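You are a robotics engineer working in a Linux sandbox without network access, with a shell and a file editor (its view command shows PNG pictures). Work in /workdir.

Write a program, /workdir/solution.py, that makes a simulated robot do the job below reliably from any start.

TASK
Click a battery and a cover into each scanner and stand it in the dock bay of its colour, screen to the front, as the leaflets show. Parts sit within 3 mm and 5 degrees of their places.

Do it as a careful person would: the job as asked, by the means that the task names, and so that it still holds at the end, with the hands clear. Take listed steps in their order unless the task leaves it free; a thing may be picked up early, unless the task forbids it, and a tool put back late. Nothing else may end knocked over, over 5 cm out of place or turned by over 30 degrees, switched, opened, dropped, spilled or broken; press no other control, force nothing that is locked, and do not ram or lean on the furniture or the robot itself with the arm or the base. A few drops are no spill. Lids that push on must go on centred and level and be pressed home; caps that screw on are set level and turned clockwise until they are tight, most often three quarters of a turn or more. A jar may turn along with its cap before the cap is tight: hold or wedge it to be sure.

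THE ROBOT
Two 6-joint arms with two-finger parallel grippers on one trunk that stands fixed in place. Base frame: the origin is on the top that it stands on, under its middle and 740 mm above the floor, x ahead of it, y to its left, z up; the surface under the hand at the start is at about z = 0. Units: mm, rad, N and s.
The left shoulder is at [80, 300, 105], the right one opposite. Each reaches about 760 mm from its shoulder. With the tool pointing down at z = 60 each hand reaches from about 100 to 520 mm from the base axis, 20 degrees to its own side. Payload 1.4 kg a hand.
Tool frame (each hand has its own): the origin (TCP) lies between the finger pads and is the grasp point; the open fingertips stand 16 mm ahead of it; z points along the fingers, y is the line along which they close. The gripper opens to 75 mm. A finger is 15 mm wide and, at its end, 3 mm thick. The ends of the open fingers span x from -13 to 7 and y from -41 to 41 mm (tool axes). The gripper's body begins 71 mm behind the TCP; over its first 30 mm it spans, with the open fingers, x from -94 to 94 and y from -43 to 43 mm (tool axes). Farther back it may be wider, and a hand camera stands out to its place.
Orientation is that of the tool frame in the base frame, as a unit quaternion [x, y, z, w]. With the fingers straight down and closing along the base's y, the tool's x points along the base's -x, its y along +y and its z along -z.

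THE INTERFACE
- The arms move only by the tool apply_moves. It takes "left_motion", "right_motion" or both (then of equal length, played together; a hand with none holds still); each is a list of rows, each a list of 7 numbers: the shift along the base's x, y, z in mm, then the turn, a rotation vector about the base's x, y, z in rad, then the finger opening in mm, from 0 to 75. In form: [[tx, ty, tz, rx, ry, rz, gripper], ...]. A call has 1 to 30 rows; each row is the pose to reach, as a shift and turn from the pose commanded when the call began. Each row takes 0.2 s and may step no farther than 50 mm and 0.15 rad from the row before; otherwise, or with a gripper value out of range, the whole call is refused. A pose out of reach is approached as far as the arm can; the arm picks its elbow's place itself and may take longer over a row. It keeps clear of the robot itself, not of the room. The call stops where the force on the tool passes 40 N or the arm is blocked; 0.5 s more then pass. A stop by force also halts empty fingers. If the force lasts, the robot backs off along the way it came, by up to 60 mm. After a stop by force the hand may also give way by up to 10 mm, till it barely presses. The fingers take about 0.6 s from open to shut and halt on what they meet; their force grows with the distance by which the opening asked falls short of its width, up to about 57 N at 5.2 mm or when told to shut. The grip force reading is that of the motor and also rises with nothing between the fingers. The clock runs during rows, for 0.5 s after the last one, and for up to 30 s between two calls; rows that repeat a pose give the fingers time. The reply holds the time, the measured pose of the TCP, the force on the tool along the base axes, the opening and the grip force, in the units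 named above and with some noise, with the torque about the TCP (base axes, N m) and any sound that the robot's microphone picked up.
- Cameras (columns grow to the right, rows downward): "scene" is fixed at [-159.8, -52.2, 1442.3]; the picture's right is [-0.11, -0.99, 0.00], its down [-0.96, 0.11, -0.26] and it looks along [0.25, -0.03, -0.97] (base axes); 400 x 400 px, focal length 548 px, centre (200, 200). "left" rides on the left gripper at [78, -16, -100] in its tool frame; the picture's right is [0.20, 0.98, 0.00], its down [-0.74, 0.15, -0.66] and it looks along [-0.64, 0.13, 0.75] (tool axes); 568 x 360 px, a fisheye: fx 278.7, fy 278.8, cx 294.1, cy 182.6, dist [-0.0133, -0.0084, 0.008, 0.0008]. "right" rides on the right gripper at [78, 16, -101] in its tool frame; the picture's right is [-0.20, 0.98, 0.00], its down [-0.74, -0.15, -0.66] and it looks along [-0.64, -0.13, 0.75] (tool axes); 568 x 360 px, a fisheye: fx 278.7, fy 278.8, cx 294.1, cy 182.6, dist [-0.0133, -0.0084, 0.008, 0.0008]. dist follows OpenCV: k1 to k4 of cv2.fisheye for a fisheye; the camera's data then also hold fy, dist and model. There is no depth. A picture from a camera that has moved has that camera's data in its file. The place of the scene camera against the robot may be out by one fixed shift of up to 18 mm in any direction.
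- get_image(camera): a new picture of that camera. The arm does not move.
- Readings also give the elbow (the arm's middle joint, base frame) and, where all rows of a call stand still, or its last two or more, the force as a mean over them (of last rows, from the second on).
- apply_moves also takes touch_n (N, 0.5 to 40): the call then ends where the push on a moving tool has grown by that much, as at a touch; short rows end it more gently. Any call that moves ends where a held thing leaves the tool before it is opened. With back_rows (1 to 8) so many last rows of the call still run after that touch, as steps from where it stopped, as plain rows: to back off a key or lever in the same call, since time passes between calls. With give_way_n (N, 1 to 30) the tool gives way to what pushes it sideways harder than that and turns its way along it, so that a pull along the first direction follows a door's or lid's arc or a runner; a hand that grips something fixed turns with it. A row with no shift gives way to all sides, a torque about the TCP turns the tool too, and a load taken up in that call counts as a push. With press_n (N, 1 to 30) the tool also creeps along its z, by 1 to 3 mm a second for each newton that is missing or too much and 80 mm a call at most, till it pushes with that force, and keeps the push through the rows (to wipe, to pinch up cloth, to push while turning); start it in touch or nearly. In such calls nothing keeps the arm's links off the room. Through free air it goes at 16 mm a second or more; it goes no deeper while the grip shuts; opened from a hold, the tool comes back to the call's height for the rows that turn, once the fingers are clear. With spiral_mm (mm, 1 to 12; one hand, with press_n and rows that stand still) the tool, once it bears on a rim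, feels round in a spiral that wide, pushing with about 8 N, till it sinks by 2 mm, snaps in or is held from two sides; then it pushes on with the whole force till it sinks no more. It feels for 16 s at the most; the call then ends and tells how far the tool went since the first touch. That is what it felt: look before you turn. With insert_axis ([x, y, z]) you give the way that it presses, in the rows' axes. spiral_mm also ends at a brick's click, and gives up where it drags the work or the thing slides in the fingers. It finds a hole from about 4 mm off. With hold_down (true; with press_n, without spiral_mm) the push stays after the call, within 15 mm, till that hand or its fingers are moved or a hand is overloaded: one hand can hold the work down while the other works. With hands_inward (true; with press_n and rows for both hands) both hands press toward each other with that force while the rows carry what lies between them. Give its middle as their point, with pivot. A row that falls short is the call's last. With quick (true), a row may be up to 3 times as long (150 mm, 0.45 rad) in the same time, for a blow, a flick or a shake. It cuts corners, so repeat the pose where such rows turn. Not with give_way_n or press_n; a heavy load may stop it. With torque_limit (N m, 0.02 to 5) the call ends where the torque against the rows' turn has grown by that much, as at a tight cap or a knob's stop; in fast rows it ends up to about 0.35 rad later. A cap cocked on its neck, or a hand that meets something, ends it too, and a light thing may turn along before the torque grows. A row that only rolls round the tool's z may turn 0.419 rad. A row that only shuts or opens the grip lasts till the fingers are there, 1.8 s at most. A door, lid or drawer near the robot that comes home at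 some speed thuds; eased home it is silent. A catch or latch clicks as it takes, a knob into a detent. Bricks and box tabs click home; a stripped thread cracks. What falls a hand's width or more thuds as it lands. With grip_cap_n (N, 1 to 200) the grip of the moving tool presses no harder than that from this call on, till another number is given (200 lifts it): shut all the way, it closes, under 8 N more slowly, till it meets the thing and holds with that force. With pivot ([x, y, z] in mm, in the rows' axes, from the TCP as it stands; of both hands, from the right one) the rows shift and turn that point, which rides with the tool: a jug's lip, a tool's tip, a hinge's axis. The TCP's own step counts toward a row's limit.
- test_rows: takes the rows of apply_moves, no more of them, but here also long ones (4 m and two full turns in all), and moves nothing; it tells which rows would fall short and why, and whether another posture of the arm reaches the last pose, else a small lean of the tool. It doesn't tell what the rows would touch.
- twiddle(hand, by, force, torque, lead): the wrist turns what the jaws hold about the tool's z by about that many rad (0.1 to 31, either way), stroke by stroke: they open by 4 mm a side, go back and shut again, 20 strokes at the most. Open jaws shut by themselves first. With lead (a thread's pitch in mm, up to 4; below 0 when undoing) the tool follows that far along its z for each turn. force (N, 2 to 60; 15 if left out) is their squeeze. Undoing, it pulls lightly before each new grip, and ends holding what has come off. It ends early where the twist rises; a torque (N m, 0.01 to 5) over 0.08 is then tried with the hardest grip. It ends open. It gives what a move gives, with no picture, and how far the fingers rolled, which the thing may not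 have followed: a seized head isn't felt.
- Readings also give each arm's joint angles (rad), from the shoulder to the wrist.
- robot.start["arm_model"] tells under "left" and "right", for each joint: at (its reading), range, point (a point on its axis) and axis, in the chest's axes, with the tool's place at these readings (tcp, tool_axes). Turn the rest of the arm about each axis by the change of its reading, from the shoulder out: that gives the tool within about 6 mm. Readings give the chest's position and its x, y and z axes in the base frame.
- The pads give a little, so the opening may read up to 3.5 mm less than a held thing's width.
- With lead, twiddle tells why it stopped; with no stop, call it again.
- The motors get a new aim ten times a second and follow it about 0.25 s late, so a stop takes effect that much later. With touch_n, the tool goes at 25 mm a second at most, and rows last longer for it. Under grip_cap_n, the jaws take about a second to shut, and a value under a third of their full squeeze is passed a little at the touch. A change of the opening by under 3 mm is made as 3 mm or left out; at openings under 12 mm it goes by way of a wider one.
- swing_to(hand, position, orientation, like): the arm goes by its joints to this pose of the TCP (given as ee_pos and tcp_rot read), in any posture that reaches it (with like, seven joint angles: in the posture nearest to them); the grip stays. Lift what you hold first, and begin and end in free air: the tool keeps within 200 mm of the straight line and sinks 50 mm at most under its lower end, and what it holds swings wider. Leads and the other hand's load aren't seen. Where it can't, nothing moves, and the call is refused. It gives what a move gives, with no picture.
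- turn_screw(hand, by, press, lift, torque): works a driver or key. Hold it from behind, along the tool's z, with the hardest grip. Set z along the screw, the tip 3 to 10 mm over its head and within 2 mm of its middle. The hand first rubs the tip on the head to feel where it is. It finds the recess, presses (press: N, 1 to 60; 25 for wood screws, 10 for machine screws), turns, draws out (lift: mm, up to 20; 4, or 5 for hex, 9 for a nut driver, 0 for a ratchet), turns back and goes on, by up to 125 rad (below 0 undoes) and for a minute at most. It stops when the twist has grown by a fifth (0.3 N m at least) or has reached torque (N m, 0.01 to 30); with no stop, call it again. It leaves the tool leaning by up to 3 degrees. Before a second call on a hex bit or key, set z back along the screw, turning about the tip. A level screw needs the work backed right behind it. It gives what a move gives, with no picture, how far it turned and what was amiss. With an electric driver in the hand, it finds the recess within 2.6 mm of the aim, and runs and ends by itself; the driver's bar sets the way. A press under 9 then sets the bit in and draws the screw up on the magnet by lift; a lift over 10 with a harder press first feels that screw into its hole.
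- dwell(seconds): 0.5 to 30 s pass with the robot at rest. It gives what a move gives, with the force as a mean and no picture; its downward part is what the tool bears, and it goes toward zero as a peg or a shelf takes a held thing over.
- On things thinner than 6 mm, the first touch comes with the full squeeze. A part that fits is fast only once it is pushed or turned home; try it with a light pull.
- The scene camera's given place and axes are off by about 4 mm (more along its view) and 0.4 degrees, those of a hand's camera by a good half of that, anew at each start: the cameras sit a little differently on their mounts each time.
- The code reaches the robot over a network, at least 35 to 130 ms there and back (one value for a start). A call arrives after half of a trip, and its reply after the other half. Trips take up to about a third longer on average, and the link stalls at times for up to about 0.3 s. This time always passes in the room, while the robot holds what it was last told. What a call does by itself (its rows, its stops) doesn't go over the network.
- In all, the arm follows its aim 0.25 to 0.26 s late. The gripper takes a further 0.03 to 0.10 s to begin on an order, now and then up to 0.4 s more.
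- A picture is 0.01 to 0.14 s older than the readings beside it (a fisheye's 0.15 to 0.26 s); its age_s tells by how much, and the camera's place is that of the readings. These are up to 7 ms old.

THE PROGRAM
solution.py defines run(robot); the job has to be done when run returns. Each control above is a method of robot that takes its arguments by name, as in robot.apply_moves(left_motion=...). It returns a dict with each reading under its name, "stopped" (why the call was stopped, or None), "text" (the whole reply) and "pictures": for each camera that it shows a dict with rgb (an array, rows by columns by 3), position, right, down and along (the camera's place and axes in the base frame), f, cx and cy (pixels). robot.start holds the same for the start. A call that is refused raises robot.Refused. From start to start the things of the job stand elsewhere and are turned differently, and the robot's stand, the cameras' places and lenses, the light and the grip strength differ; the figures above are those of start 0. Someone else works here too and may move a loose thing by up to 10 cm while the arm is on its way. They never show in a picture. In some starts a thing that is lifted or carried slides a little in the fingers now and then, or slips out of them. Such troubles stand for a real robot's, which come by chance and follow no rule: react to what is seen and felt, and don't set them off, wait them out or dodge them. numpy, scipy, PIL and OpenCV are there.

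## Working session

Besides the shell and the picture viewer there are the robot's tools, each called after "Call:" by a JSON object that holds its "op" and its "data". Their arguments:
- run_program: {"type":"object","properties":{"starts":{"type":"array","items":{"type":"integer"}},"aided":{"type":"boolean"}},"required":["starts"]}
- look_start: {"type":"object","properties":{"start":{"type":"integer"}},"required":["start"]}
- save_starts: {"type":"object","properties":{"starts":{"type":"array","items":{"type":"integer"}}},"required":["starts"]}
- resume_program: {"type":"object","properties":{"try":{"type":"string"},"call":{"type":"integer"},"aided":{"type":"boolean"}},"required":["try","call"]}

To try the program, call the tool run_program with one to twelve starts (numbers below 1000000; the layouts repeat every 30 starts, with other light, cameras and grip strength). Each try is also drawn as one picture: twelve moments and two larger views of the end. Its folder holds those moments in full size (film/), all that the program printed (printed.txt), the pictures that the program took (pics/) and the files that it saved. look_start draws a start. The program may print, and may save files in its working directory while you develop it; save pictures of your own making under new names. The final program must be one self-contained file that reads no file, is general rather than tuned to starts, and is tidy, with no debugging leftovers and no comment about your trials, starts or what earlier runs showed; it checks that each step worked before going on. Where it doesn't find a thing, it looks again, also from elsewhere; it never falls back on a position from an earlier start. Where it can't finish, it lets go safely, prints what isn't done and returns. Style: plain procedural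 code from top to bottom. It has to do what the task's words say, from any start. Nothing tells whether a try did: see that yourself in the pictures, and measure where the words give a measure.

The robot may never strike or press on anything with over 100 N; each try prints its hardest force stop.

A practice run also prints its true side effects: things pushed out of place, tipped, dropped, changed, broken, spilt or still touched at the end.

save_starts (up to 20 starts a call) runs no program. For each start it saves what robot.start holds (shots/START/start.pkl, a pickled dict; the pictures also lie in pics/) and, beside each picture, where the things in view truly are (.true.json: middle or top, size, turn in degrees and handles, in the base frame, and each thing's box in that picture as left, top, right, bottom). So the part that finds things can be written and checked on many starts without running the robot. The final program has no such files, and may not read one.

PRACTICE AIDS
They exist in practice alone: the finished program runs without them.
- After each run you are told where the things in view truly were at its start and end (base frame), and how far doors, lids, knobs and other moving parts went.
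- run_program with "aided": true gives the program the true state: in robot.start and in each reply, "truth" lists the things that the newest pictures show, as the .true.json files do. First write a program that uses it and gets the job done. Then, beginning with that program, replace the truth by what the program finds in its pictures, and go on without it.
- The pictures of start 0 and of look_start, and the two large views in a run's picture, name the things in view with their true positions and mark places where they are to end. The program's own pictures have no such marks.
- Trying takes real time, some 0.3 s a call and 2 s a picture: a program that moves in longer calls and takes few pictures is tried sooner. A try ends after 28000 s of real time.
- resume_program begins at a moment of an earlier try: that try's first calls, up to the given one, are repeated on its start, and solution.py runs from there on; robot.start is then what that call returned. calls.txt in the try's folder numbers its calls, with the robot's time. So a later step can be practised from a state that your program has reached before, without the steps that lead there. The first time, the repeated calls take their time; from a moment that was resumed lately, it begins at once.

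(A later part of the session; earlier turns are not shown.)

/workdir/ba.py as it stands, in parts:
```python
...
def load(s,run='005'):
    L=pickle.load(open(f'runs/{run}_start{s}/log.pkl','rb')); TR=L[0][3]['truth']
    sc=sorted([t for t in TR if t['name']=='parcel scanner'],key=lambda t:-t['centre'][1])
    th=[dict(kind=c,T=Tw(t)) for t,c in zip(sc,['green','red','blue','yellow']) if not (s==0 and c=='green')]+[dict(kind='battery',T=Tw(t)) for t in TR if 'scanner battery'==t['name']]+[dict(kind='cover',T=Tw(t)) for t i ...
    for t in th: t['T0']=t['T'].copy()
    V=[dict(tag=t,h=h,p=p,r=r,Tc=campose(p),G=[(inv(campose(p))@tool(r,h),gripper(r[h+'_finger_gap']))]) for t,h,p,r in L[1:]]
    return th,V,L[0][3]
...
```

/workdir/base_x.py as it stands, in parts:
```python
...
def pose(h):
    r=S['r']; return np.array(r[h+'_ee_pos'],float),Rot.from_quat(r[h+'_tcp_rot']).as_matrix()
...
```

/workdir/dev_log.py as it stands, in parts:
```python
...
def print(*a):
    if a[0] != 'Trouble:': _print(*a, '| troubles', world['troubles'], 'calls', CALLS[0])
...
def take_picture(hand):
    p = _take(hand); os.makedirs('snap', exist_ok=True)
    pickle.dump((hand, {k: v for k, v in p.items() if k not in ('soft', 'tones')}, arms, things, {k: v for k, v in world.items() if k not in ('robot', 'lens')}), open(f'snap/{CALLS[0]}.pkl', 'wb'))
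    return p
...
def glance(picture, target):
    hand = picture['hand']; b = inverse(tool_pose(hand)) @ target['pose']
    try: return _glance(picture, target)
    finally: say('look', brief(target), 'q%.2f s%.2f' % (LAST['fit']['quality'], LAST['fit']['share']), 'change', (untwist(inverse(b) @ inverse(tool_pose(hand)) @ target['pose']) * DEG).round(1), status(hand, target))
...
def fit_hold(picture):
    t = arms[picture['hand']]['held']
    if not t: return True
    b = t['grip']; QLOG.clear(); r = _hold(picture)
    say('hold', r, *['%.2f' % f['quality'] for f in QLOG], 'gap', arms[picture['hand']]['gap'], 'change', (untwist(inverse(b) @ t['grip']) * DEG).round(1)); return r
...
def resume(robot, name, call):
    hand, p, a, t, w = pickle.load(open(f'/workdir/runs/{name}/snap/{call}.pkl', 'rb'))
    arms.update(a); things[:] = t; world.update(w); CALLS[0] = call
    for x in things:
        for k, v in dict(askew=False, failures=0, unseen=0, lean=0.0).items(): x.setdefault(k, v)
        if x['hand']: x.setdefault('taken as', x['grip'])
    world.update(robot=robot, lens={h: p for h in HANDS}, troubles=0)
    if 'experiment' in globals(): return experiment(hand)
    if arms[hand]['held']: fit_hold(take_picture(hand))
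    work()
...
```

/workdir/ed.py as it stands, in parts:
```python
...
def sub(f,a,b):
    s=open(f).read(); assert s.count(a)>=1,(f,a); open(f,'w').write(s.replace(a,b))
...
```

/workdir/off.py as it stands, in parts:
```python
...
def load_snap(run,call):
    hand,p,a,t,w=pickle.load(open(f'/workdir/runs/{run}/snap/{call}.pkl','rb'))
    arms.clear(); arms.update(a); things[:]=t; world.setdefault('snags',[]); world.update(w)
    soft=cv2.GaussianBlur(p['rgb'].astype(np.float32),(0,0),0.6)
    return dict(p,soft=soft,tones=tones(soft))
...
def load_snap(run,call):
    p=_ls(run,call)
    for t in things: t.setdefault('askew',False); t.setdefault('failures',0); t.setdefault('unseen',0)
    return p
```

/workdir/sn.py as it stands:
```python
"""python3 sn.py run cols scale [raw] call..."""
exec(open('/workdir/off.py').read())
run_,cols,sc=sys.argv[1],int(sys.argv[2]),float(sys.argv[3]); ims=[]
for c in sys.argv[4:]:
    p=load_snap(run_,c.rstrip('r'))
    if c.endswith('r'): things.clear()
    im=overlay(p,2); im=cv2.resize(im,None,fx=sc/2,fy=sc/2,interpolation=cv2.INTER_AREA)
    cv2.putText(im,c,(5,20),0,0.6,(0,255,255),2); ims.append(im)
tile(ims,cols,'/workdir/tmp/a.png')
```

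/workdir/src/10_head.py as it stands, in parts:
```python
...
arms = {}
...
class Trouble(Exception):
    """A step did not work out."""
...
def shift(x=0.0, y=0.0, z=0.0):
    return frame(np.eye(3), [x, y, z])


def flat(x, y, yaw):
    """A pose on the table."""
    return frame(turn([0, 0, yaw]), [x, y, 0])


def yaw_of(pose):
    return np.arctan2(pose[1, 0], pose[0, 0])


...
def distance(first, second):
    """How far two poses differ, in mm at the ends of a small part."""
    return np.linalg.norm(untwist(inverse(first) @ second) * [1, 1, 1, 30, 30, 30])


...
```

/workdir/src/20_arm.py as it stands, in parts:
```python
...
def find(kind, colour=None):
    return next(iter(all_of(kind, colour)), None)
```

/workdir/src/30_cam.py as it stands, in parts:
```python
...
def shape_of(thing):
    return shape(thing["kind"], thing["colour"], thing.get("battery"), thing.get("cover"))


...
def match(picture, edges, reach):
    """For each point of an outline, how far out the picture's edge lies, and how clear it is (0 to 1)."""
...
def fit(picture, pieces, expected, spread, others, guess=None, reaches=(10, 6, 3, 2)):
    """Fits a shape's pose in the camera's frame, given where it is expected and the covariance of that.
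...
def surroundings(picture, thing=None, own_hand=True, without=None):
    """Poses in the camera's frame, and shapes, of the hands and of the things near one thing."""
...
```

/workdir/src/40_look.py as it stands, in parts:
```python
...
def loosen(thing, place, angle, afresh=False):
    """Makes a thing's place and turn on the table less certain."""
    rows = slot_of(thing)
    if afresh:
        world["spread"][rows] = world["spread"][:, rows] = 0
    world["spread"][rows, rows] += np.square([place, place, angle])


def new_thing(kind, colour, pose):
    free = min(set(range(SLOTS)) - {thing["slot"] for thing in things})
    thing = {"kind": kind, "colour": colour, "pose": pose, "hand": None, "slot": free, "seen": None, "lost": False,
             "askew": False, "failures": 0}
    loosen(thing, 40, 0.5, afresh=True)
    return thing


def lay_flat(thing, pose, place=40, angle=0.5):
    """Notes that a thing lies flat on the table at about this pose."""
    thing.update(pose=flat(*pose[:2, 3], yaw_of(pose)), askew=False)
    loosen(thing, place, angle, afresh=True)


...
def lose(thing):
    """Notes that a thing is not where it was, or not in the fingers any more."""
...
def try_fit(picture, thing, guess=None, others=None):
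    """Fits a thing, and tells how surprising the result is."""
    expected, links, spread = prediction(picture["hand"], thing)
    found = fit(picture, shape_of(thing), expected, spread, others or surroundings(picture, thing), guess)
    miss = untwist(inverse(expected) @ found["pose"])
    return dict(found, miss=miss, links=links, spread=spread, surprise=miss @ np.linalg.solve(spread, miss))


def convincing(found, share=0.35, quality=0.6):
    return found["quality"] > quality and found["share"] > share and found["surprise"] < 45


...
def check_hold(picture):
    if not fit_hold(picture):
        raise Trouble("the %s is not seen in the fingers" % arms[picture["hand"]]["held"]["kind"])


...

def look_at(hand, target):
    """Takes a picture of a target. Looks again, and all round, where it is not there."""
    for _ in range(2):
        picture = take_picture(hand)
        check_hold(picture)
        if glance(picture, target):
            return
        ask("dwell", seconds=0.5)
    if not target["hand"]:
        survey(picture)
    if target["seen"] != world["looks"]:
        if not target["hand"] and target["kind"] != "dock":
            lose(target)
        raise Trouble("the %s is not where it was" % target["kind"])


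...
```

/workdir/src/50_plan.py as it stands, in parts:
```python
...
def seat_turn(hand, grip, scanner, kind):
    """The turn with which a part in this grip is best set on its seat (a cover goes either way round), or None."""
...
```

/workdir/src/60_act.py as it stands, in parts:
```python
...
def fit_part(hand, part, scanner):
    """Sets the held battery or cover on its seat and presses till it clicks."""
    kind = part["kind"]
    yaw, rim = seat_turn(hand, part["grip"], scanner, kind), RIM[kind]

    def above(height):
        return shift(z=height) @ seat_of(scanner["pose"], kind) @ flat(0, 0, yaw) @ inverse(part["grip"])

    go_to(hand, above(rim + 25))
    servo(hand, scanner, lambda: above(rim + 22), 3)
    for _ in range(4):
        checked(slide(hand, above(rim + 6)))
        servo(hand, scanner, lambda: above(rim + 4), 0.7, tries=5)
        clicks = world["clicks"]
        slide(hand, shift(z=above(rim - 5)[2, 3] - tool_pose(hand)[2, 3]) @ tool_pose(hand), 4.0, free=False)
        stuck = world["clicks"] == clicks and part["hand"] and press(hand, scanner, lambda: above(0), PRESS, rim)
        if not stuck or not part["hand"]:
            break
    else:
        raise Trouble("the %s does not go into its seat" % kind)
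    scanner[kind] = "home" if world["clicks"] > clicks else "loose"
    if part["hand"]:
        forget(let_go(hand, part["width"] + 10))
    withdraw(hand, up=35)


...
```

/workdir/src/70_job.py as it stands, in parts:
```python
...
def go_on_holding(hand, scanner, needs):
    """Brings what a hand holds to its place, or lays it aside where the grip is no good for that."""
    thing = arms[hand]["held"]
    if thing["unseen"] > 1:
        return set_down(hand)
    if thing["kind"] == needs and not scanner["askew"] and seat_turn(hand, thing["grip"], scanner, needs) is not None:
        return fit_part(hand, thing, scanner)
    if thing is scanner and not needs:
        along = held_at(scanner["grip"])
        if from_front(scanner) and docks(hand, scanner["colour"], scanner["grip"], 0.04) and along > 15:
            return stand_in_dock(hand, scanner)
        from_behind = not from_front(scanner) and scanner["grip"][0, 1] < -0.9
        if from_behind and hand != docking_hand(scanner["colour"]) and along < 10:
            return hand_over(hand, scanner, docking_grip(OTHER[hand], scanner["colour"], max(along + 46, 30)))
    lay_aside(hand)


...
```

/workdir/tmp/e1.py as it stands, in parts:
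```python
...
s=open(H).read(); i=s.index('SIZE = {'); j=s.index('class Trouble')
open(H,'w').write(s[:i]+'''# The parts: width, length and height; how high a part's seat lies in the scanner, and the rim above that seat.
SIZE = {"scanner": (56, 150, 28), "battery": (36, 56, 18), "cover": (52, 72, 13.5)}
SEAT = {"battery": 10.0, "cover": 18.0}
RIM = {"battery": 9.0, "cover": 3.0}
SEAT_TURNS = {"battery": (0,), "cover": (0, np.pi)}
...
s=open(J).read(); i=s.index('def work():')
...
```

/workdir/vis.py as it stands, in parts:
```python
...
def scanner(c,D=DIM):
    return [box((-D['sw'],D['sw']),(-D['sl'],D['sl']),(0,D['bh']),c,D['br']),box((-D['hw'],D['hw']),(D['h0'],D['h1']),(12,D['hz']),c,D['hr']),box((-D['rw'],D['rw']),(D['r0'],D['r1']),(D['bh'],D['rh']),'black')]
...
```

View /workdir/tmp/a.png

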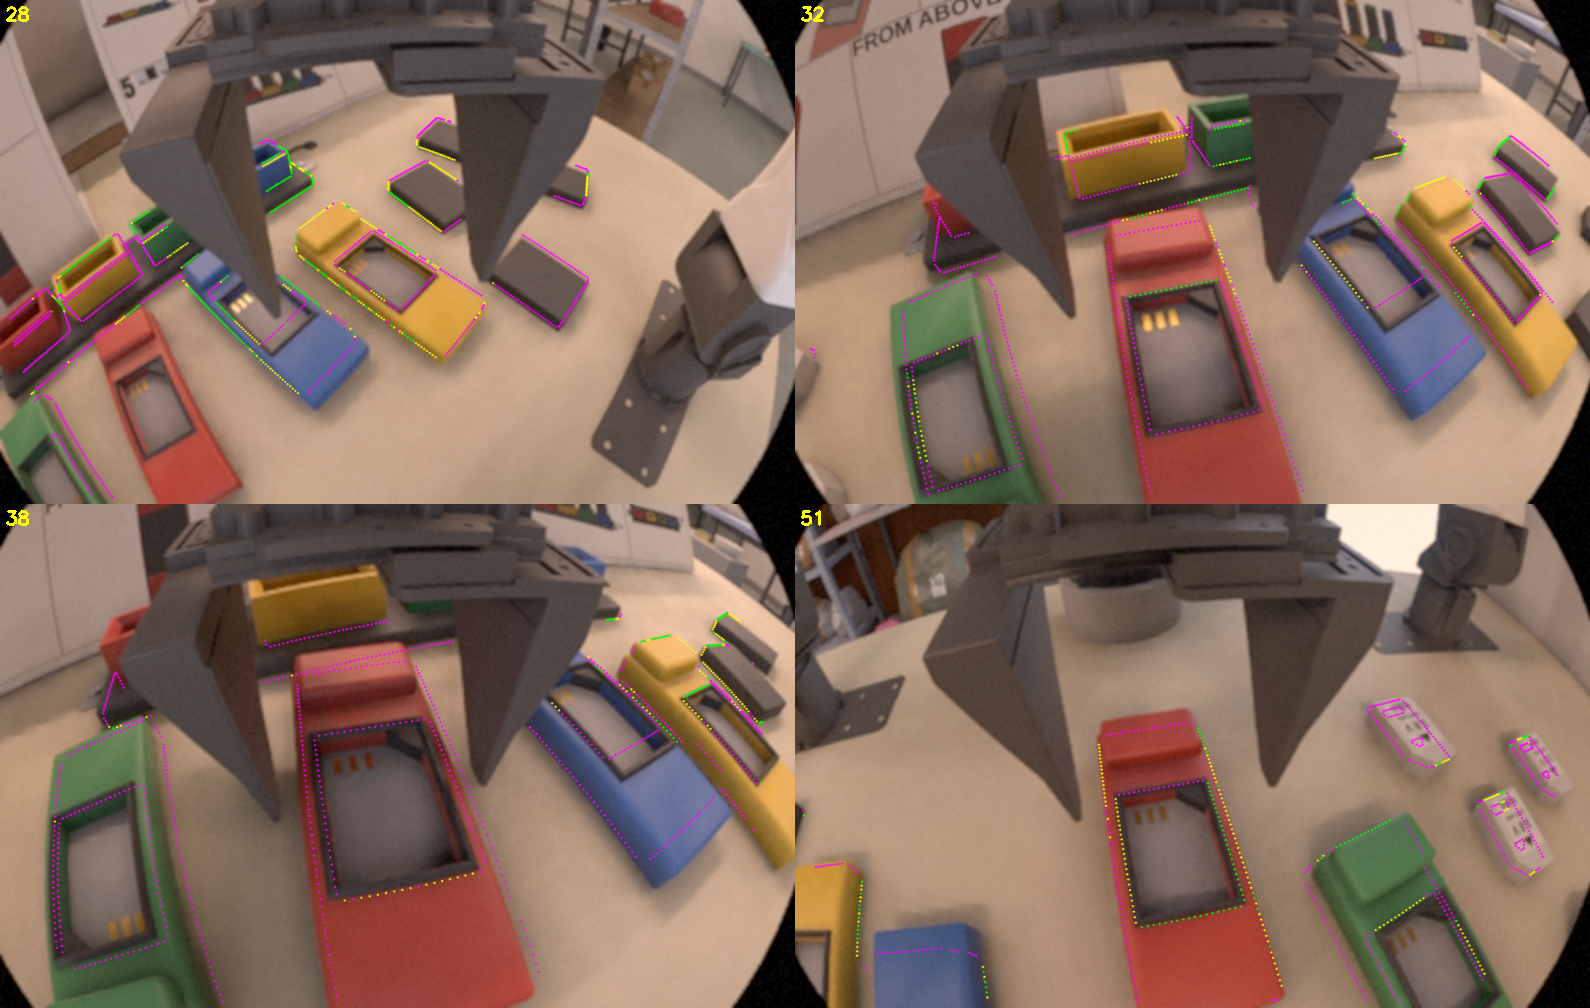

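```bash
cd /workdir && cat > tmp/flip.py <<'EOF'
exec(open('/workdir/off.py').read())
import os
rows=[]
for run_ in sys.argv[2:]:
    calls=sorted(int(f[:-4]) for f in os.listdir(f'/workdir/runs/{run_}/snap'))
    for c in calls[:int(sys.argv[1])]:
        p=load_snap(run_,c)
        for t in things:
            if t['kind']!='scanner' or t['hand'] or t.get('battery') or t['lost'] or t['askew']: continue
            f=try_fit(p,t)
            if not convincing(f,0.08): continue
            o=surroundings(p,t)
            r=try_fit(p,dict(t,pose=t['pose']@flat(0,0,np.pi)),f['pose']@flat(0,0,np.pi),o)
            rows.append((run_,c,t['colour'],f['quality'],r['quality'],f['share'],r['share'],np.linalg.norm(f['pose'][:3,3])))
pickle.dump(rows,open('/workdir/tmp/flip_%s.pkl'%sys.argv[2],'wb'))
for r in rows:
    if r[4]>r[3]+0.01: print(r[0],r[1],r[2],'q %.2f rev %.2f  s %.2f %.2f d %.0f'%r[3:])
d=np.array([r[4]-r[3] for r in rows]); print(len(rows),np.percentile(d,[5,25,50,75,95,99]))
EOF
(python3 tmp/flip.py 26 034_start95 034_start100 034_start101 034_start102 034_start103 034_start104 > tmp/f1.txt &  python3 tmp/flip.py 26 034_start106 034_start107 034_start108 034_start110 034_start111 034_start113 > tmp/f2.txt; wait); cat tmp/f1.txt tmp/f2.txt
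```

```text
034_start95 9 blue q 0.67 rev 0.76  s 0.69 0.70 d 287
034_start95 18 yellow q 0.78 rev 0.87  s 0.77 0.77 d 312
034_start95 38 red q 0.92 rev 1.00  s 0.98 0.90 d 144
034_start95 51 red q 0.92 rev 0.99  s 0.89 0.89 d 186
034_start95 77 red q 0.73 rev 1.00  s 0.52 0.54 d 189
034_start95 79 red q 0.67 rev 0.94  s 0.55 0.58 d 174
034_start95 86 red q 0.64 rev 0.92  s 0.56 0.58 d 172
034_start95 92 red q 0.65 rev 0.94  s 0.54 0.55 d 172
034_start95 99 red q 0.65 rev 0.94  s 0.54 0.55 d 172
034_start104 9 yellow q 0.79 rev 0.96  s 0.10 0.11 d 266
314 [-0.33 -0.22 -0.16 -0.09  0.    0.27]
034_start106 23 red q 0.71 rev 0.77  s 0.29 0.31 d 464
034_start106 36 red q 0.65 rev 0.69  s 0.59 0.59 d 364
034_start106 36 yellow q 0.69 rev 0.73  s 0.13 0.13 d 523
034_start111 22 green q 0.98 rev 1.00  s 0.46 0.45 d 247
034_start113 15 yellow q 0.94 rev 0.96  s 0.10 0.10 d 261
375 [-0.35 -0.21 -0.15 -0.1  -0.05  0.01]
```

```bash
cd /workdir && python3 - <<'EOF'
import pickle,numpy as np
R=pickle.load(open('tmp/flip_034_start95.pkl','rb'))+pickle.load(open('tmp/flip_034_start106.pkl','rb'))
R=[r for r in R if not (r[0].endswith('95') and r[2] in('red','blue'))]
for lo,hi in((0,180),(180,210),(210,240),(240,280),(280,330),(330,600)):
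  for s0,s1 in ((0,.3),(.3,.5),(.5,.7),(.7,1.1)):
    d=np.array([r[4]-r[3] for r in R if lo<=r[7]<hi and s0<=r[5]<s1])
    if len(d): print(lo,hi,s0,s1,len(d),np.percentile(d,[0,50,90,100]).round(2))
EOF
python3 sn.py 034_start95 2 1.4 6 9 18 23
```

```text
0 180 0 0.3 12 [-0.61 -0.27 -0.2  -0.18]
0 180 0.3 0.5 3 [-0.09 -0.09 -0.09 -0.09]
0 180 0.5 0.7 65 [-0.29 -0.09 -0.08 -0.06]
0 180 0.7 1.1 21 [-0.34 -0.13 -0.05  0.  ]
180 210 0 0.3 6 [-0.41 -0.23 -0.16 -0.15]
180 210 0.3 0.5 9 [-0.18 -0.1  -0.08 -0.03]
180 210 0.5 0.7 21 [-0.27 -0.13 -0.08 -0.03]
180 210 0.7 1.1 120 [-0.38 -0.18 -0.06 -0.  ]
210 240 0 0.3 12 [-0.39 -0.2  -0.19 -0.18]
210 240 0.3 0.5 16 [-0.33 -0.17 -0.11 -0.05]
210 240 0.5 0.7 12 [-0.43 -0.15 -0.14 -0.01]
210 240 0.7 1.1 57 [-0.4  -0.2  -0.15 -0.06]
240 280 0 0.3 20 [-0.34 -0.18  0.    0.17]
240 280 0.3 0.5 33 [-0.33 -0.15 -0.01  0.01]
240 280 0.5 0.7 39 [-0.36 -0.17 -0.07 -0.05]
240 280 0.7 1.1 49 [-0.38 -0.16 -0.09 -0.06]
280 330 0 0.3 9 [-0.61 -0.19 -0.13 -0.11]
280 330 0.3 0.5 4 [-0.18 -0.17 -0.16 -0.15]
280 330 0.5 0.7 16 [-0.24 -0.1  -0.06  0.  ]
280 330 0.7 1.1 37 [-0.32 -0.15 -0.03  0.09]
330 600 0 0.3 27 [-0.5  -0.24  0.    0.07]
330 600 0.3 0.5 28 [-0.43 -0.13 -0.05 -0.  ]
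330 600 0.5 0.7 15 [-0.34 -0.17 -0.07  0.04]
330 600 0.7 1.1 38 [-0.39 -0.18 -0.12 -0.05]
```

View /workdir/tmp/a.png

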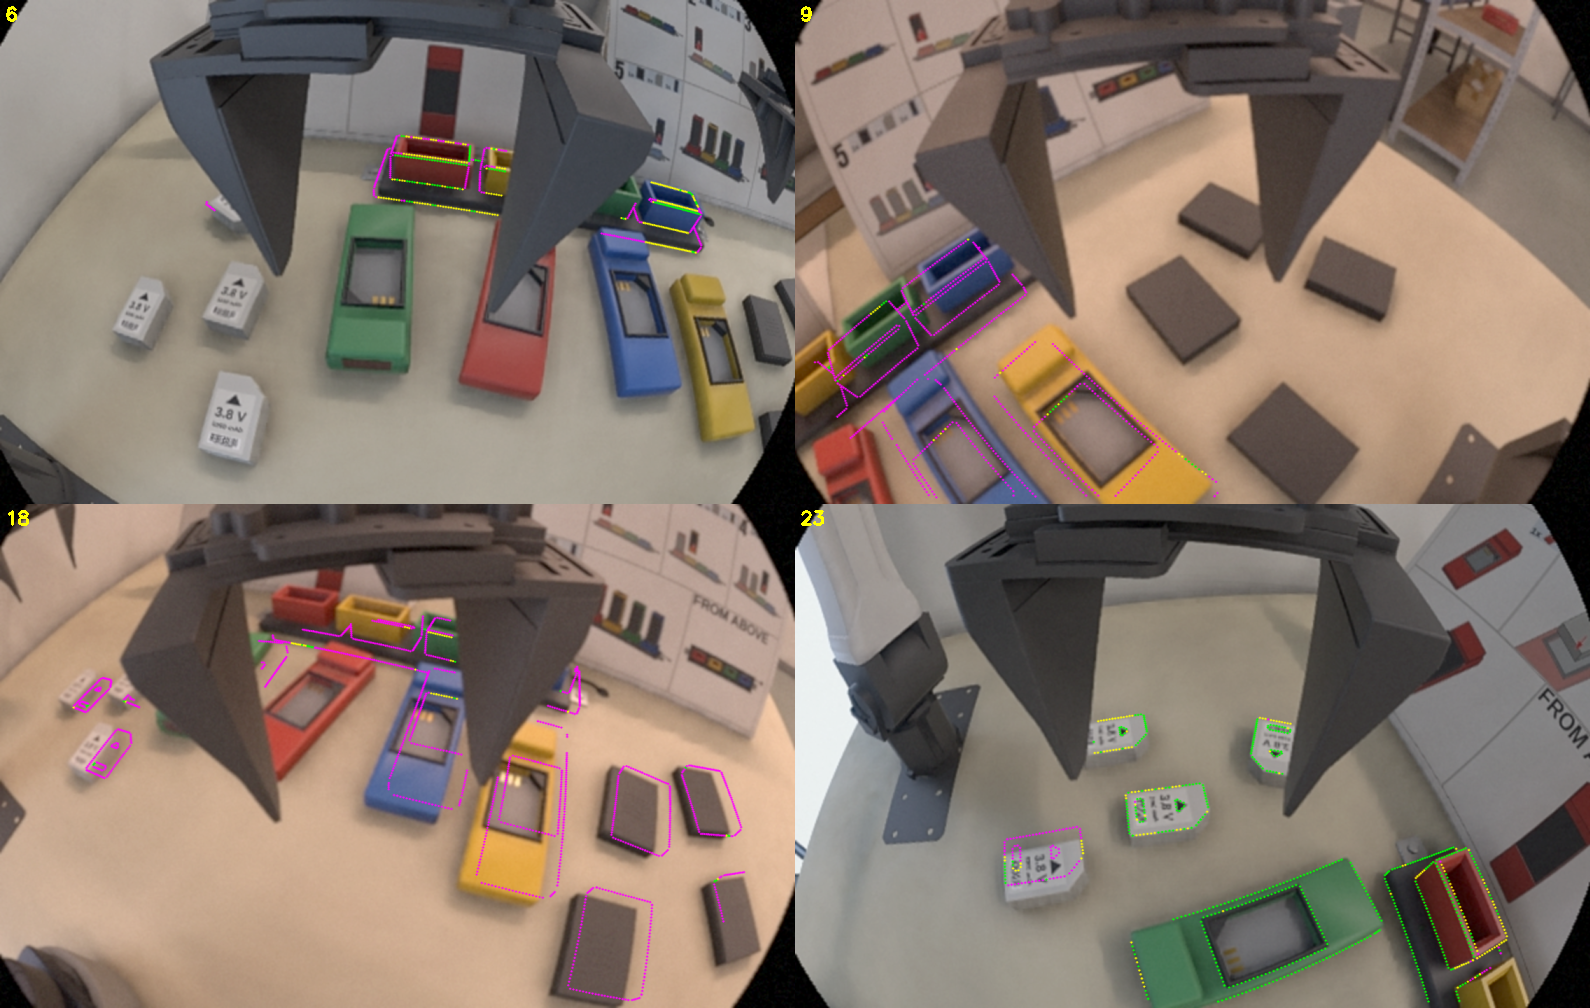

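```bash
cd /workdir && cat > tmp/flip2.py <<'EOF'
exec(open('/workdir/off.py').read())
import os,re
rows=[]
for run_ in sys.argv[1:]:
    seen=set()
    for line in open(f'/workdir/runs/{run_}/out.txt'):
        m=re.match(r'\s*(\d+)\s+\d+\s+\d+\s+look (\w*?)(scanner|battery)\[\s*(-?\d+)\.\s+(-?\d+)\.\]',line)
        if not m: continue
        c=int(m[1])
        if not os.path.exists(f'/workdir/runs/{run_}/snap/{c}.pkl') or 'REL' in line and c%2: continue
        p=load_snap(run_,c)
        ts=[t for t in things if t['kind']==m[3] and (t['colour'] or '')==m[2] and not t['hand']]
        if not ts: continue
        t=min(ts,key=lambda t:np.hypot(t['pose'][0,3]-int(m[4]),t['pose'][1,3]-int(m[5])))
        f=try_fit(p,t)
        if not convincing(f,0.08): continue
        r=try_fit(p,dict(t,pose=t['pose']@flat(0,0,np.pi)),f['pose']@flat(0,0,np.pi),surroundings(p,t))
        rows.append((run_,c,t['kind']+str(t.get('battery'))+str(t.get('cover'))+str(bool(arms[p['hand']]['held'])),f['quality'],r['quality'],f['share'],r['share'],np.linalg.norm(f['pose'][:3,3])))
for r in rows:
    if r[4]>r[3]-0.005: print(r[0],r[1],r[2],'q %.2f rev %.2f  s %.2f %.2f d %.0f'%r[3:])
for k in sorted({r[2] for r in rows}):
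    d=np.array([r[4]-r[3] for r in rows if r[2]==k]); q=np.array([r[4] for r in rows if r[2]==k]); print(k,len(d),np.percentile(d,[5,50,90,100]),'rev',np.percentile(q,[50,90,100]),'d',max(r[7] for r in rows if r[2]==k).round())
EOF
(python3 tmp/flip2.py 034_start100 034_start101 034_start102 034_start103 034_start104 > tmp/f1.txt &  python3 tmp/flip2.py 034_start106 034_start107 034_start108 034_start110 034_start111 034_start113 > tmp/f2.txt; wait); cat tmp/f1.txt tmp/f2.txt
```

```text
034_start100 740 scannerNoneNoneTrue q 1.00 rev 1.00  s 0.52 0.51 d 184
034_start100 742 scannerNoneNoneTrue q 0.96 rev 1.00  s 0.50 0.48 d 183
034_start100 804 scannerhomeNoneTrue q 0.99 rev 1.00  s 0.34 0.34 d 178
034_start100 806 scannerhomeNoneTrue q 1.00 rev 1.00  s 0.30 0.30 d 179
034_start101 114 scannerhomeNoneTrue q 1.00 rev 0.99  s 0.36 0.32 d 185
034_start101 474 scannerhomeNoneTrue q 1.00 rev 1.00  s 0.35 0.26 d 181
034_start101 568 scannerNoneNoneTrue q 1.00 rev 1.00  s 0.47 0.46 d 187
034_start102 280 scannerhomeNoneTrue q 0.95 rev 0.95  s 0.29 0.31 d 180
034_start102 446 scannerhomeNoneTrue q 1.00 rev 1.00  s 0.33 0.24 d 182
034_start104 192 scannerhomehomeFalse q 0.81 rev 0.83  s 0.90 0.96 d 158
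034_start104 195 scannerhomehomeFalse q 0.83 rev 0.82  s 0.87 0.96 d 155
034_start104 220 scannerhomehomeFalse q 0.80 rev 0.83  s 0.86 0.86 d 155
batteryNoneNoneFalse 91 [-0.72 -0.66 -0.58 -0.45] rev [0.28 0.34 0.43] d 201.0
scannerNoneNoneFalse 62 [-0.31 -0.07 -0.06 -0.05] rev [0.9  0.94 0.95] d 198.0
scannerNoneNoneTrue 85 [-0.27 -0.1  -0.08  0.04] rev [0.9  0.92 1.  ] d 195.0
scannerhomeNoneTrue 84 [-0.46 -0.29 -0.16  0.  ] rev [0.68 0.83 1.  ] d 188.0
scannerhomehomeFalse 69 [-0.24 -0.11 -0.06  0.03] rev [0.77 0.87 0.89] d 190.0
034_start106 46 scannerNoneNoneFalse q 0.99 rev 0.99  s 0.87 0.90 d 166
034_start106 152 scannerhomeNoneTrue q 1.00 rev 1.00  s 0.33 0.28 d 183
034_start106 338 scannerhomeNoneTrue q 1.00 rev 1.00  s 0.32 0.34 d 184
034_start106 340 scannerhomeNoneTrue q 1.00 rev 1.00  s 0.33 0.24 d 184
034_start106 558 scannerNoneNoneFalse q 0.99 rev 0.99  s 0.90 0.92 d 151
034_start106 650 scannerhomeNoneTrue q 1.00 rev 1.00  s 0.36 0.32 d 183
034_start106 652 scannerhomeNoneTrue q 1.00 rev 1.00  s 0.33 0.24 d 183
034_start107 94 scannerhomeNoneTrue q 1.00 rev 1.00  s 0.34 0.25 d 185
034_start107 268 scannerhomeNoneTrue q 0.96 rev 0.98  s 0.33 0.24 d 182
034_start110 292 scannerhomehomeFalse q 0.77 rev 0.77  s 0.89 0.95 d 156
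034_start110 404 scannerhomeNoneTrue q 0.95 rev 1.00  s 0.32 0.27 d 182
034_start110 662 scannerhomehomeFalse q 0.87 rev 0.88  s 0.88 0.96 d 156
034_start111 280 scannerhomeNoneTrue q 0.95 rev 0.95  s 0.32 0.34 d 183
034_start111 282 scannerhomeNoneTrue q 1.00 rev 1.00  s 0.32 0.28 d 193
034_start111 467 scannerhomehomeFalse q 0.69 rev 0.70  s 0.89 0.96 d 154
034_start111 624 scannerhomeNoneTrue q 1.00 rev 1.00  s 0.29 0.27 d 185
034_start111 626 scannerhomeNoneTrue q 1.00 rev 1.00  s 0.32 0.25 d 165
034_start113 480 scannerhomeNoneTrue q 1.00 rev 0.99  s 0.39 0.35 d 193
034_start113 482 scannerhomeNoneTrue q 0.97 rev 0.97  s 0.32 0.30 d 189
batteryNoneNoneFalse 94 [-0.69 -0.65 -0.59 -0.47] rev [0.29 0.33 0.4 ] d 194.0
scannerNoneNoneFalse 63 [-0.27 -0.06 -0.05  0.  ] rev [0.93 0.95 0.99] d 199.0
scannerNoneNoneTrue 97 [-0.12 -0.09 -0.08 -0.03] rev [0.9  0.92 0.96] d 196.0
scannerhomeNoneTrue 119 [-0.38 -0.28 -0.    0.05] rev [0.69 0.99 1.  ] d 197.0
scannerhomehomeFalse 94 [-0.39 -0.11 -0.06  0.01] rev [0.75 0.87 0.89] d 193.0
```

```bash
cd /workdir && cat src/50_plan.py; for s in 100 101 102 103 104 106 107 108 110 111 113; do echo "== $s"; grep -E "TROUBLE|STOP" runs/034_start$s/out.txt | sed -E 's/ +/ /g' | cut -c1-140; done
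```

```text
# ---------------------------------------------------------------- choosing grips and places

def grip_for(kind, yaw, tilt, along=0.0):
    """A part's pose in the tool frame when the fingers take it from above, with their lowest corner at TIP_HEIGHT."""
    tool = pointing([0, 0, 0], yaw, tilt)
    tips = apply(tool, [(6.1, 0, 17), (-7.2, 0, 17)])
    pad = apply(tool, [(-1.5, 0, 12)])[0]
    return inverse(shift(-pad[0], along - pad[1], TIP_HEIGHT[kind] - tips[:, 2].min()) @ tool)


def front_grip(slant, along):
    """A scanner's pose in the tool frame when the fingers take it from the screen side, slanting toward its foot."""
    return inverse(frame(turn([slant, 0, 0]) @ turn([0, 0, -np.pi / 2]), [0, along, 9]) @ shift(z=-8))


def end_for_end(grip):
    """The turn, a half one or none, after which a scanner in this grip has its foot on the camera's side."""
    return flat(0, 0, np.pi * (grip[0, 1] > 0))


def slant_of(grip):
    """How far the fingers slant along a scanner that they hold from the screen side."""
    return np.arctan2(-(grip @ end_for_end(grip))[2, 1], grip[2, 2])


@lru_cache(None)
def grips(kind):
    """Ways to take a part off the table, the best first. Some serve to fit it or pass it on, others only to move it."""
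    width, length, _ = SIZE[kind]
    found = []
    for yaw in (90, -90, 0, 180) if kind == "battery" else (90, -90):
        across = width if yaw % 180 else length
        places = {"scanner": (-12, -30, 12), "cover": (0, 20, -20), "battery": (0, -14) if yaw % 180 else (0,)}[kind]
        for tilt, along, spare in product((0, 12, -12, 24, -24, 35, -35), places, (18, 11)):
            cost = abs(tilt) / 12 + abs(along) / 30 + (yaw % 180 == 0) + 1.5 * (spare < 15) + 0.2 * (yaw < 0)
            serves = yaw == 90 and along < 0 if kind == "scanner" else yaw % 180 != 0 and along == 0
            found.append({"cost": cost, "grip": grip_for(kind, *np.radians([yaw, tilt]), along),
                          "opening": across + spare, "width": across, "serves": serves and abs(tilt) <= 12})
    return sorted(found, key=lambda way: way["cost"])


def room_at(hand, tools, opening, skip=(), load=None):
    """For each tool pose, the room round the arm there and a little above it; negative where it is out of reach."""
    tools = np.reshape(tools, (-1, 4, 4))
    room = np.full(len(tools), 99.0)
    for height in (0, 35):
        q = joints_for(hand, shift(z=height) @ tools)
        room[joint_room(hand, q) < (0.0 if height else 0.05)] = -99
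        for some in np.array_split(np.flatnonzero(room > 0), len(room) // 300 + 1):
            if len(some):
                room[some] = np.minimum(room[some], clearance(hand, q[some], opening, load, skip, partner=False))
    return room


def risk_at(hand, tools):
    """The cost of tool poses that are near a joint's stop, near the robot itself, or near where a step has failed."""
    q = joints_for(hand, tools)
    cost = 10 * np.maximum(0, 0.2 - joint_room(hand, q)) + np.maximum(0, 18 - own_room(hand, q)) / 3
    for snag in world["snags"]:
        away = np.linalg.norm((tools - snag) * [21, 21, 21, 1], axis=(1, 2))
        cost += 3 * (away < 5) + (away < 50)
    return cost


@lru_cache(None)
def askew_grips(kind):
    """More ways to take a part, for one that does not lie flat or lies screen up."""
    found, width = list(grips(kind)), SIZE[kind][0]
    if kind != "battery":
        found += [dict(way, cost=way["cost"] + 1, grip=way["grip"] @ shift(z=-4), serves=False) for way in grips(kind)]
    if kind == "scanner":
        for slant, along, yaw, spare in product((35, 24, 12, 0, -12), (30, 18, 42), (0, np.pi), (18, 11)):
            cost = abs(slant - 24) / 24 + abs(along - 30) / 20 + 1.5 * (spare < 15) + yaw / 4
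            found.append({"cost": cost, "grip": front_grip(np.radians(slant), along) @ flat(0, 0, yaw),
                          "opening": width + spare, "width": width, "serves": False})
    return found


def picks(thing, hands=HANDS):
    """The hands and grips that can take a thing as it lies, with their cost, the best first."""
    found, known = [], askew_grips(thing["kind"]) if thing["askew"] else grips(thing["kind"])
    for hand, opening in product(hands if thing["failures"] < 6 else (), {way["opening"] for way in known}):
        ways = [way for way in known if way["opening"] == opening]
        tools = thing["pose"] @ inverse([way["grip"] for way in ways])
        room = room_at(hand, tools, opening, [thing])
        tips = apply(tools, list(product((6.1, -7.2), (-opening / 2, opening / 2), [17])))
        fine = np.flatnonzero((room > 2.5) & (tips[..., 2].min(1) > 1.5))
        if len(fine):
            costs = risk_at(hand, tools[fine]) + np.maximum(0, 8 - room[fine]) / 2
            found += [(ways[k]["cost"] + cost, hand, ways[k]) for k, cost in zip(fine, costs)]
    return sorted(found, key=lambda pick: pick[0])


def best_reach(tools, thing):
    """The hand, and the one of these tool poses, with which a thing is best touched."""
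    options = []
    for hand in HANDS:
        fine = np.flatnonzero(room_at(hand, tools, 45, [thing]) > 3)
        options += [(risk_at(hand, tools[[k]])[0] + 0.8 * k / len(tools), hand, k) for k in fine]
    if not options:
        raise Trouble("the %s is out of reach" % thing["kind"])
    return min(options)[1:]


def seat_of(scanner_pose, kind):
    return scanner_pose @ shift(z=SEAT[kind])


def seat_turn(hand, grip, scanner, kind):
    """The turn with which a part in this grip is best set on its seat (a cover goes either way round), or None."""
    yaws = SEAT_TURNS[kind]
    tools = np.array([seat_of(scanner["pose"], kind) @ flat(0, 0, yaw) @ inverse(grip) for yaw in yaws])
    fine = room_at(hand, tools, SIZE[kind][0] + 10, [scanner]) > 2.5
    if fine.any() and abs(grip[1, 0]) > 0.9 and grip[2, 2] < -0.93:
        return yaws[(joint_room(hand, joints_for(hand, tools)) + 9 * fine).argmax()]
    return None


def held_at(grip):
    """How far from a part's middle, toward its head, the pads hold it."""
    return apply(inverse(grip), [PADS])[0, 1]


def docking_hand(colour):
    return "left" if bay_pose(colour)[1, 3] > 0 else "right"


def docks(hand, colour, grip, room=0.08):
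    """Whether a hand reaches a scanner's bay with this grip on it."""
    tools = np.array([shift(z=height) @ bay_pose(colour) @ inverse(grip) for height in (0, 45)])
    return grip[0, 1] < 0 and slant_of(grip) > 0.5 and joint_room(hand, joints_for(hand, tools)).min() > room


def docking_grip(hand, colour, along):
    """The more the fingers slant, the better the camera sees the scanner's foot, and the shorter is the reach."""
    choices = [front_grip(slant, along) for slant in np.radians([65, 60, 55, 50, 45, 40])]
    return next((grip for grip in choices if docks(hand, colour, grip, 0.17)), choices[-1])


def table_spots(xs, ys, yaws):
    """Poses on the table on a grid of places and of turns in degrees."""
    x, y, yaw = [part.ravel() for part in np.meshgrid(xs, ys, np.radians(yaws))]
    return frame(turn(np.outer(yaw, [0, 0, 1])), np.c_[x, y, 0 * x])


def room_on_table(thing, spots, skip=()):
    """For each spot, how far a thing that lay there would stay from everything else."""
    balls = load_balls(thing["kind"])
    centres = apply(spots, balls[:, :3])
    gaps = [block_distance(centres, *block) for block in blocks([thing, *skip])]
    gaps += [leaflet_distance(centres) - 30, wall_y() - 120 - centres[..., 1]]
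    gaps += [np.linalg.norm(centres[..., :2], axis=-1) - 110]
    gaps += [np.linalg.norm(centres[..., :2] - foot_of(hand)[:2], axis=-1) - 130 for hand in HANDS]
    return (np.min(gaps, 0) - balls[:, 3]).min(1)


def plan_move(thing, spots, costs):
    """The hand, grip and spot that bring a thing to a cheap one of these spots, or else a good step toward it."""
    options = picks(thing)
    free = room_on_table(thing, spots)
    costs = np.where(free > 12, costs + np.maximum(0, 25 - free) / 8, np.inf)
    if not options or not np.isfinite(costs).any():
        raise Trouble("the %s cannot be taken, or has no place to go" % thing["kind"])
    goal = spots[costs.argmin()]
    for direct in (True, False):
        if not direct:
            spots = table_spots(range(170, 381, 30), range(-420, 421, 35), range(0, 360, 20))
            free = room_on_table(thing, spots)
            turned = np.abs(np.angle((spots[:, 0, 0] + 1j * spots[:, 1, 0]) / (goal[0, 0] + 1j * goal[1, 0])))
            costs = np.where(free > 22, np.linalg.norm(spots[:, :2, 3] - goal[:2, 3], axis=1) / 50 + 2 * turned, np.inf)
        order = np.argsort(costs)[:min(np.isfinite(costs).sum(), 1200)]
        plans = []
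        for cost, hand, way in options[:16]:
            tools = spots[order] @ inverse(way["grip"])
            near = np.flatnonzero(joint_room(hand, joints_for(hand, tools)) > 0.12)[:150]
            fine = near[room_at(hand, tools[near], way["opening"], [thing]) > 6] if len(near) else near
            if len(fine):
                total = cost + costs[order[fine]] + risk_at(hand, tools[fine])
                plans.append((total.min(), hand, way, spots[order[fine[total.argmin()]]]))
        if plans:
            return min(plans, key=lambda plan: plan[0])[1:]
    raise Trouble("there is no way to move the %s" % thing["kind"])


def handy(scanner, spots, skip):
    """For each spot, whether the hands could do all that is left to do with a scanner that lay there."""
    giver = OTHER[docking_hand(scanner["colour"])]
    fine = np.ones(len(spots), bool)
    for hand, kind in ((giver, "scanner"), ("left", "battery"), ("right", "cover")):
        if not scanner.get(kind) and fine.any():
            seats = spots[fine] @ shift(z=SEAT.get(kind, 0))
            holds = [grips(kind)[0]["grip"]] + [grip_for(kind, -np.pi / 2, 0)] * (kind in SEAT)
            room = np.max([room_at(hand, seats @ inverse(grip), SIZE[kind][0] + 11, skip) for grip in holds], 0)
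            fine[fine] = (room > 3) & (np.linalg.norm(seats[:, :3, 3] - foot_of(hand), axis=1) < 445)
    return fine


== 100
== 101
== 102
 211 254 326 TROUBLE the battery is not where it was
== 103
 247 274 364 TROUBLE the battery is not where it was
 659 707 864 STOP stopped in row 5 (left hand): the force on the tool passed its limit at 40 N (the readings are from after the stop); the c
== 104
 26 40 72 TROUBLE the battery is not where it was
 197 234 279 STOP stopped in row 5 (right hand): the held thing left the tool; the commanded pose is now the measured one
 197 234 279 TROUBLE the move was stopped: the scanner slipped out of the fingers
== 106
 283 327 395 STOP stopped in row 4 (left hand): the held thing left the tool; the commanded pose is now the measured one
 283 327 395 TROUBLE the move was stopped: the battery slipped out of the fingers
== 107
 495 554 681 STOP stopped in row 14 (left hand): the held thing left the tool; the commanded pose is now the measured one
 495 554 681 TROUBLE the move was stopped: the scanner slipped out of the fingers
 607 685 822 STOP stopped in row 14 (left hand): the held thing left the tool; the commanded pose is now the measured one
 607 685 822 TROUBLE the move was stopped: the battery slipped out of the fingers
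 660 750 893 TROUBLE no clear way for the right hand
 750 861 1014 STOP stopped in row 9 (right hand): the held thing left the tool; the commanded pose is now the measured one
 750 861 1014 TROUBLE the move was stopped: the scanner slipped out of the fingers
 795 920 1074 STOP stopped in row 17 (right hand): the held thing left the tool; the commanded pose is now the measured one
 795 920 1074 TROUBLE the move was stopped: the scanner slipped out of the fingers
== 108
 84 82 126 STOP stopped in row 4 (left hand): the force on the tool passed its limit at 40 N (the readings are from after the stop); the com
 286 284 380 TROUBLE no clear way for the right hand
 444 457 590 TROUBLE the cover cannot be taken as planned
 579 610 762 STOP stopped in row 5 (right hand): the held thing left the tool; the commanded pose is now the measured one
 579 610 762 TROUBLE the move was stopped: the scanner slipped out of the fingers
== 110
== 111
 185 207 278 STOP stopped in row 4 (right hand): the held thing left the tool; the commanded pose is now the measured one
 185 207 278 TROUBLE the move was stopped: the scanner slipped out of the fingers
== 113
```

```bash
cd /workdir && cat > tmp/sh1.py <<'EOF'
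exec(open('/workdir/off.py').read())
import os,re
# how good can a lengthwise-shifted scanner look?
rows=[]
for run_ in sys.argv[1:]:
    for line in open(f'/workdir/runs/{run_}/out.txt'):
        m=re.match(r'\s*(\d+)\s+\d+\s+\d+\s+look (\w*?)(scanner)\[\s*(-?\d+)\.\s+(-?\d+)\.\]',line)
        if not m: continue
        c=int(m[1])
        if not os.path.exists(f'/workdir/runs/{run_}/snap/{c}.pkl') or c%3: continue
        p=load_snap(run_,c)
        t=find('scanner',m[2])
        if t['hand']: continue
        f=try_fit(p,t)
        if not convincing(f,0.08): continue
        best=0
        for dy in (-22,-17,-12,-7,7,12,17,22):
            e=f['pose']@shift(y=dy)
            r=fit(p,shape_of(t),e,f['spread'],surroundings(p,t))
            if distance(r['pose'],f['pose'])>2.5: best=max(best,r['quality'])
        rows.append((run_,c,str(t.get('battery'))+str(t.get('cover'))+str(bool(arms[p['hand']]['held'])),f['quality'],best))
for k in sorted({r[2] for r in rows}):
    q=np.array([r[3:] for r in rows if r[2]==k]); print(k,len(q),'right',np.percentile(q[:,0],[0,5,25,50]),'shifted',np.percentile(q[:,1],[50,75,95,100]))
EOF
(python3 tmp/sh1.py 034_start100 034_start101 034_start102 034_start103 034_start104 > tmp/f1.txt &  python3 tmp/sh1.py 034_start106 034_start107 034_start108 034_start110 034_start111 034_start113 > tmp/f2.txt; wait); cat tmp/f1.txt tmp/f2.txt; grep -n "bluescanner" runs/034_start95/out.txt | head -12 | sed -E 's/ +/ /g' | cut -c1-150
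```

```text
NoneNoneFalse 27 right [0.93 0.94 0.98 1.  ] shifted [0.67 0.75 0.77 0.79]
NoneNoneTrue 52 right [0.94 0.95 0.99 1.  ] shifted [0.59 0.62 0.71 0.8 ]
homeNoneTrue 55 right [0.71 0.86 0.95 0.99] shifted [0.49 0.68 0.84 0.86]
homehomeFalse 22 right [0.77 0.81 0.86 0.89] shifted [0.47 0.55 0.59 0.65]
NoneNoneFalse 20 right [0.9  0.95 0.99 1.  ] shifted [0.69 0.72 0.76 0.77]
NoneNoneTrue 58 right [0.9  0.94 0.97 0.99] shifted [0.54 0.6  0.69 0.87]
homeNoneTrue 71 right [0.67 0.89 0.95 0.99] shifted [0.55 0.75 0.86 0.91]
homehomeFalse 28 right [0.72 0.76 0.85 0.9 ] shifted [0.45 0.57 0.65 0.66]
2232:2736 2529 3063 bring_to_middle bluescanner[ 329. -119.]
2233:2736 2529 3064 move bluescanner[ 329. -119.] arr arr
2234:2736 2529 3065 pick_up right bluescanner[ 329. -119.] way0.4
2237:2740 2534 3068 servo right bluescanner[ 329. -119.] fn 3
2238:2741 2534 3069 look bluescanner[ 329. -119.] q0.99 s1.00 change [-0. 0.1 0.1 -0. -0. -0. ] 
2239:2743 2537 3070 servo right bluescanner[ 329. -119.] fn 1.5
2240:2744 2537 3071 look bluescanner[ 329. -119.] q1.00 s0.94 change [-0.6 -0.8 -0.7 -0.2 0. 0.1] 
2241:2744 2537 3071 close_on right bluescanner[ 329. -119.] 56
2248:2756 2550 3084 look bluescanner[260. 0.] q0.99 s1.00 change [-0.1 -0.8 1.2 -0. 0.1 0.1] 
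2249:2756 2550 3084 fetch battery bluescanner[260. 0.]
2262:2772 2565 3097 fit_part left battery[278. 196.] bluescanner[261. 1.]
2264:2774 2568 3100 servo left bluescanner[261. 1.] fn 3
```

```bash
cd /workdir && cat ed.py && python3 - <<'EOF'
exec(open('ed.py').read())
sub(L,'''             "askew": False, "failures": 0}''','''             "askew": False, "failures": 0, "doubts": 0}''')
sub(L,'''    thing.update(pose=flat(*pose[:2, 3], yaw_of(pose)), askew=False)''','''    thing.update(pose=flat(*pose[:2, 3], yaw_of(pose)), askew=False, doubts=0)''')
sub(L,'''def look_at(hand, target):
    """Takes a picture of a target. Looks again, and all round, where it is not there."""
    for _ in range(2):
        picture = take_picture(hand)
        check_hold(picture)
        if glance(picture, target):
            return
''','''def weigh_rivals(picture, scanner):
    """From afar a scanner may be mistaken end for end, or lengthwise. Adds up what close looks say for such poses."""
    poses = scanner["pose"] @ np.array([shift(y=along) for along in (0, -20, -10, 10, 20)] + [flat(0, 0, np.pi)])
    others = surroundings(picture, scanner)
    quality = np.array([try_fit(picture, dict(scanner, pose=pose), others=others)["quality"] for pose in poses])
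    scanner["doubts"] = np.maximum(scanner["doubts"] + quality - quality[0] - 0.02, -0.3)
    if scanner["doubts"].max() > 0.12:
        scanner.update(pose=poses[scanner["doubts"].argmax()], doubts=0)
        loosen(scanner, 6, 0.03, afresh=True)
        raise Trouble("the scanner lies otherwise than it seemed")


def look_at(hand, target):
    """Takes a picture of a target. Looks again, and all round, where it is not there."""
    for _ in range(2):
        picture = take_picture(hand)
        check_hold(picture)
        if glance(picture, target):
            return weigh_rivals(picture, target) if target["kind"] == "scanner" and not target["hand"] else None
''')
sub(X,'''    else:
        raise Trouble("the %s does not go into its seat" % kind)''','''    else:
        part["failures"] += 1
        lose(scanner)
        raise Trouble("the %s does not go into its seat" % kind)''')
sub(J,'''    if thing["kind"] == needs and not scanner["askew"] and seat_turn(hand, thing["grip"], scanner, needs) is not None:
        return fit_part(hand, thing, scanner)''','''    if thing["kind"] == needs and not thing["failures"] and not scanner["askew"]:
        if seat_turn(hand, thing["grip"], scanner, needs) is not None:
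            return fit_part(hand, thing, scanner)''')
EOF
sed -i "s/dict(askew=False, failures=0, unseen=0, lean=0.0)/dict(askew=False, failures=0, unseen=0, lean=0.0, doubts=0)/" dev_log.py
sed -i "s/t.setdefault('unseen',0)/t.setdefault('unseen',0); t.setdefault('doubts',0)/" off.py
cat > tmp/riv.py <<'EOF'
exec(open('/workdir/off.py').read())
import os,re
for run_ in sys.argv[1:]:
    D={}; worst=-1; n=0; t0=time.time()
    for line in open(f'/workdir/runs/{run_}/out.txt'):
        if 'let_go' in line or 'TROUBLE' in line: D={}
        m=re.match(r'\s*(\d+)\s+\d+\s+\d+\s+look (\w*?)(scanner)\[',line)
        if not m: continue
        c=int(m[1])
        if not os.path.exists(f'/workdir/runs/{run_}/snap/{c}.pkl') or c>1000 or run_.endswith('95') and c>100: continue
        p=load_snap(run_,c); t=find('scanner',m[2])
        if t['hand'] or not fit_hold(p) or not glance(p,t): continue
        t['doubts']=D.get(m[2],0); n+=1
        try: weigh_rivals(p,t)
        except Trouble: print(run_,c,m[2],'FLIP')
        D[m[2]]=t['doubts']
        if np.max(t['doubts'])>0.04: print(run_,c,m[2],t['doubts'])
    print(run_,n,round((time.time()-t0)/n,2))
EOF
(python3 tmp/riv.py 034_start95 034_start100 034_start101 034_start102 034_start103 034_start104 > tmp/f1.txt &  python3 tmp/riv.py 034_start106 034_start107 034_start108 034_start110 034_start111 034_start113 > tmp/f2.txt; wait); cat tmp/f1.txt tmp/f2.txt
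```

```text
H,A,C,L,P,X,J=['/workdir/src/'+n for n in '10_head.py 20_arm.py 30_cam.py 40_look.py 50_plan.py 60_act.py 70_job.py'.split()]
def sub(f,a,b):
    s=open(f).read(); assert s.count(a)>=1,(f,a); open(f,'w').write(s.replace(a,b))
def setdef(f,name,text):
    import re
    s=open(f).read(); i=s.index('def %s('%name); m=re.search(r'\n\n\n',s[i:]); j=i+m.start() if m else len(s.rstrip())
    open(f,'w').write(s[:i]+text.strip('\n')+s[j:])
034_start95 51 red [-0.02 -0.3  -0.26 -0.25 -0.24  0.05]
034_start95 77 red FLIP
034_start95 79 red FLIP
034_start95 86 red FLIP
034_start95 92 red FLIP
034_start95 99 red FLIP
034_start95 9 0.45
034_start100 117 0.37
034_start101 98 0.39
034_start102 133 red FLIP
034_start102 82 0.32
034_start103 681 blue [-0.02 -0.3  -0.3  -0.3  -0.3   0.11]
034_start103 683 blue [-0.04 -0.3  -0.3  -0.3  -0.3   0.09]
034_start103 83 0.38
034_start104 92 0.38
034_start106 93 0.34
034_start107 104 0.43
034_start108 91 0.39
034_start110 83 0.36
034_start111 75 red [-0.02 -0.3  -0.3  -0.3  -0.3   0.06]
034_start111 280 yellow FLIP
034_start111 86 0.42
034_start113 267 yellow [-0.04 -0.3  -0.3  -0.3  -0.3   0.06]
034_start113 653 blue FLIP
034_start113 86 0.34
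```

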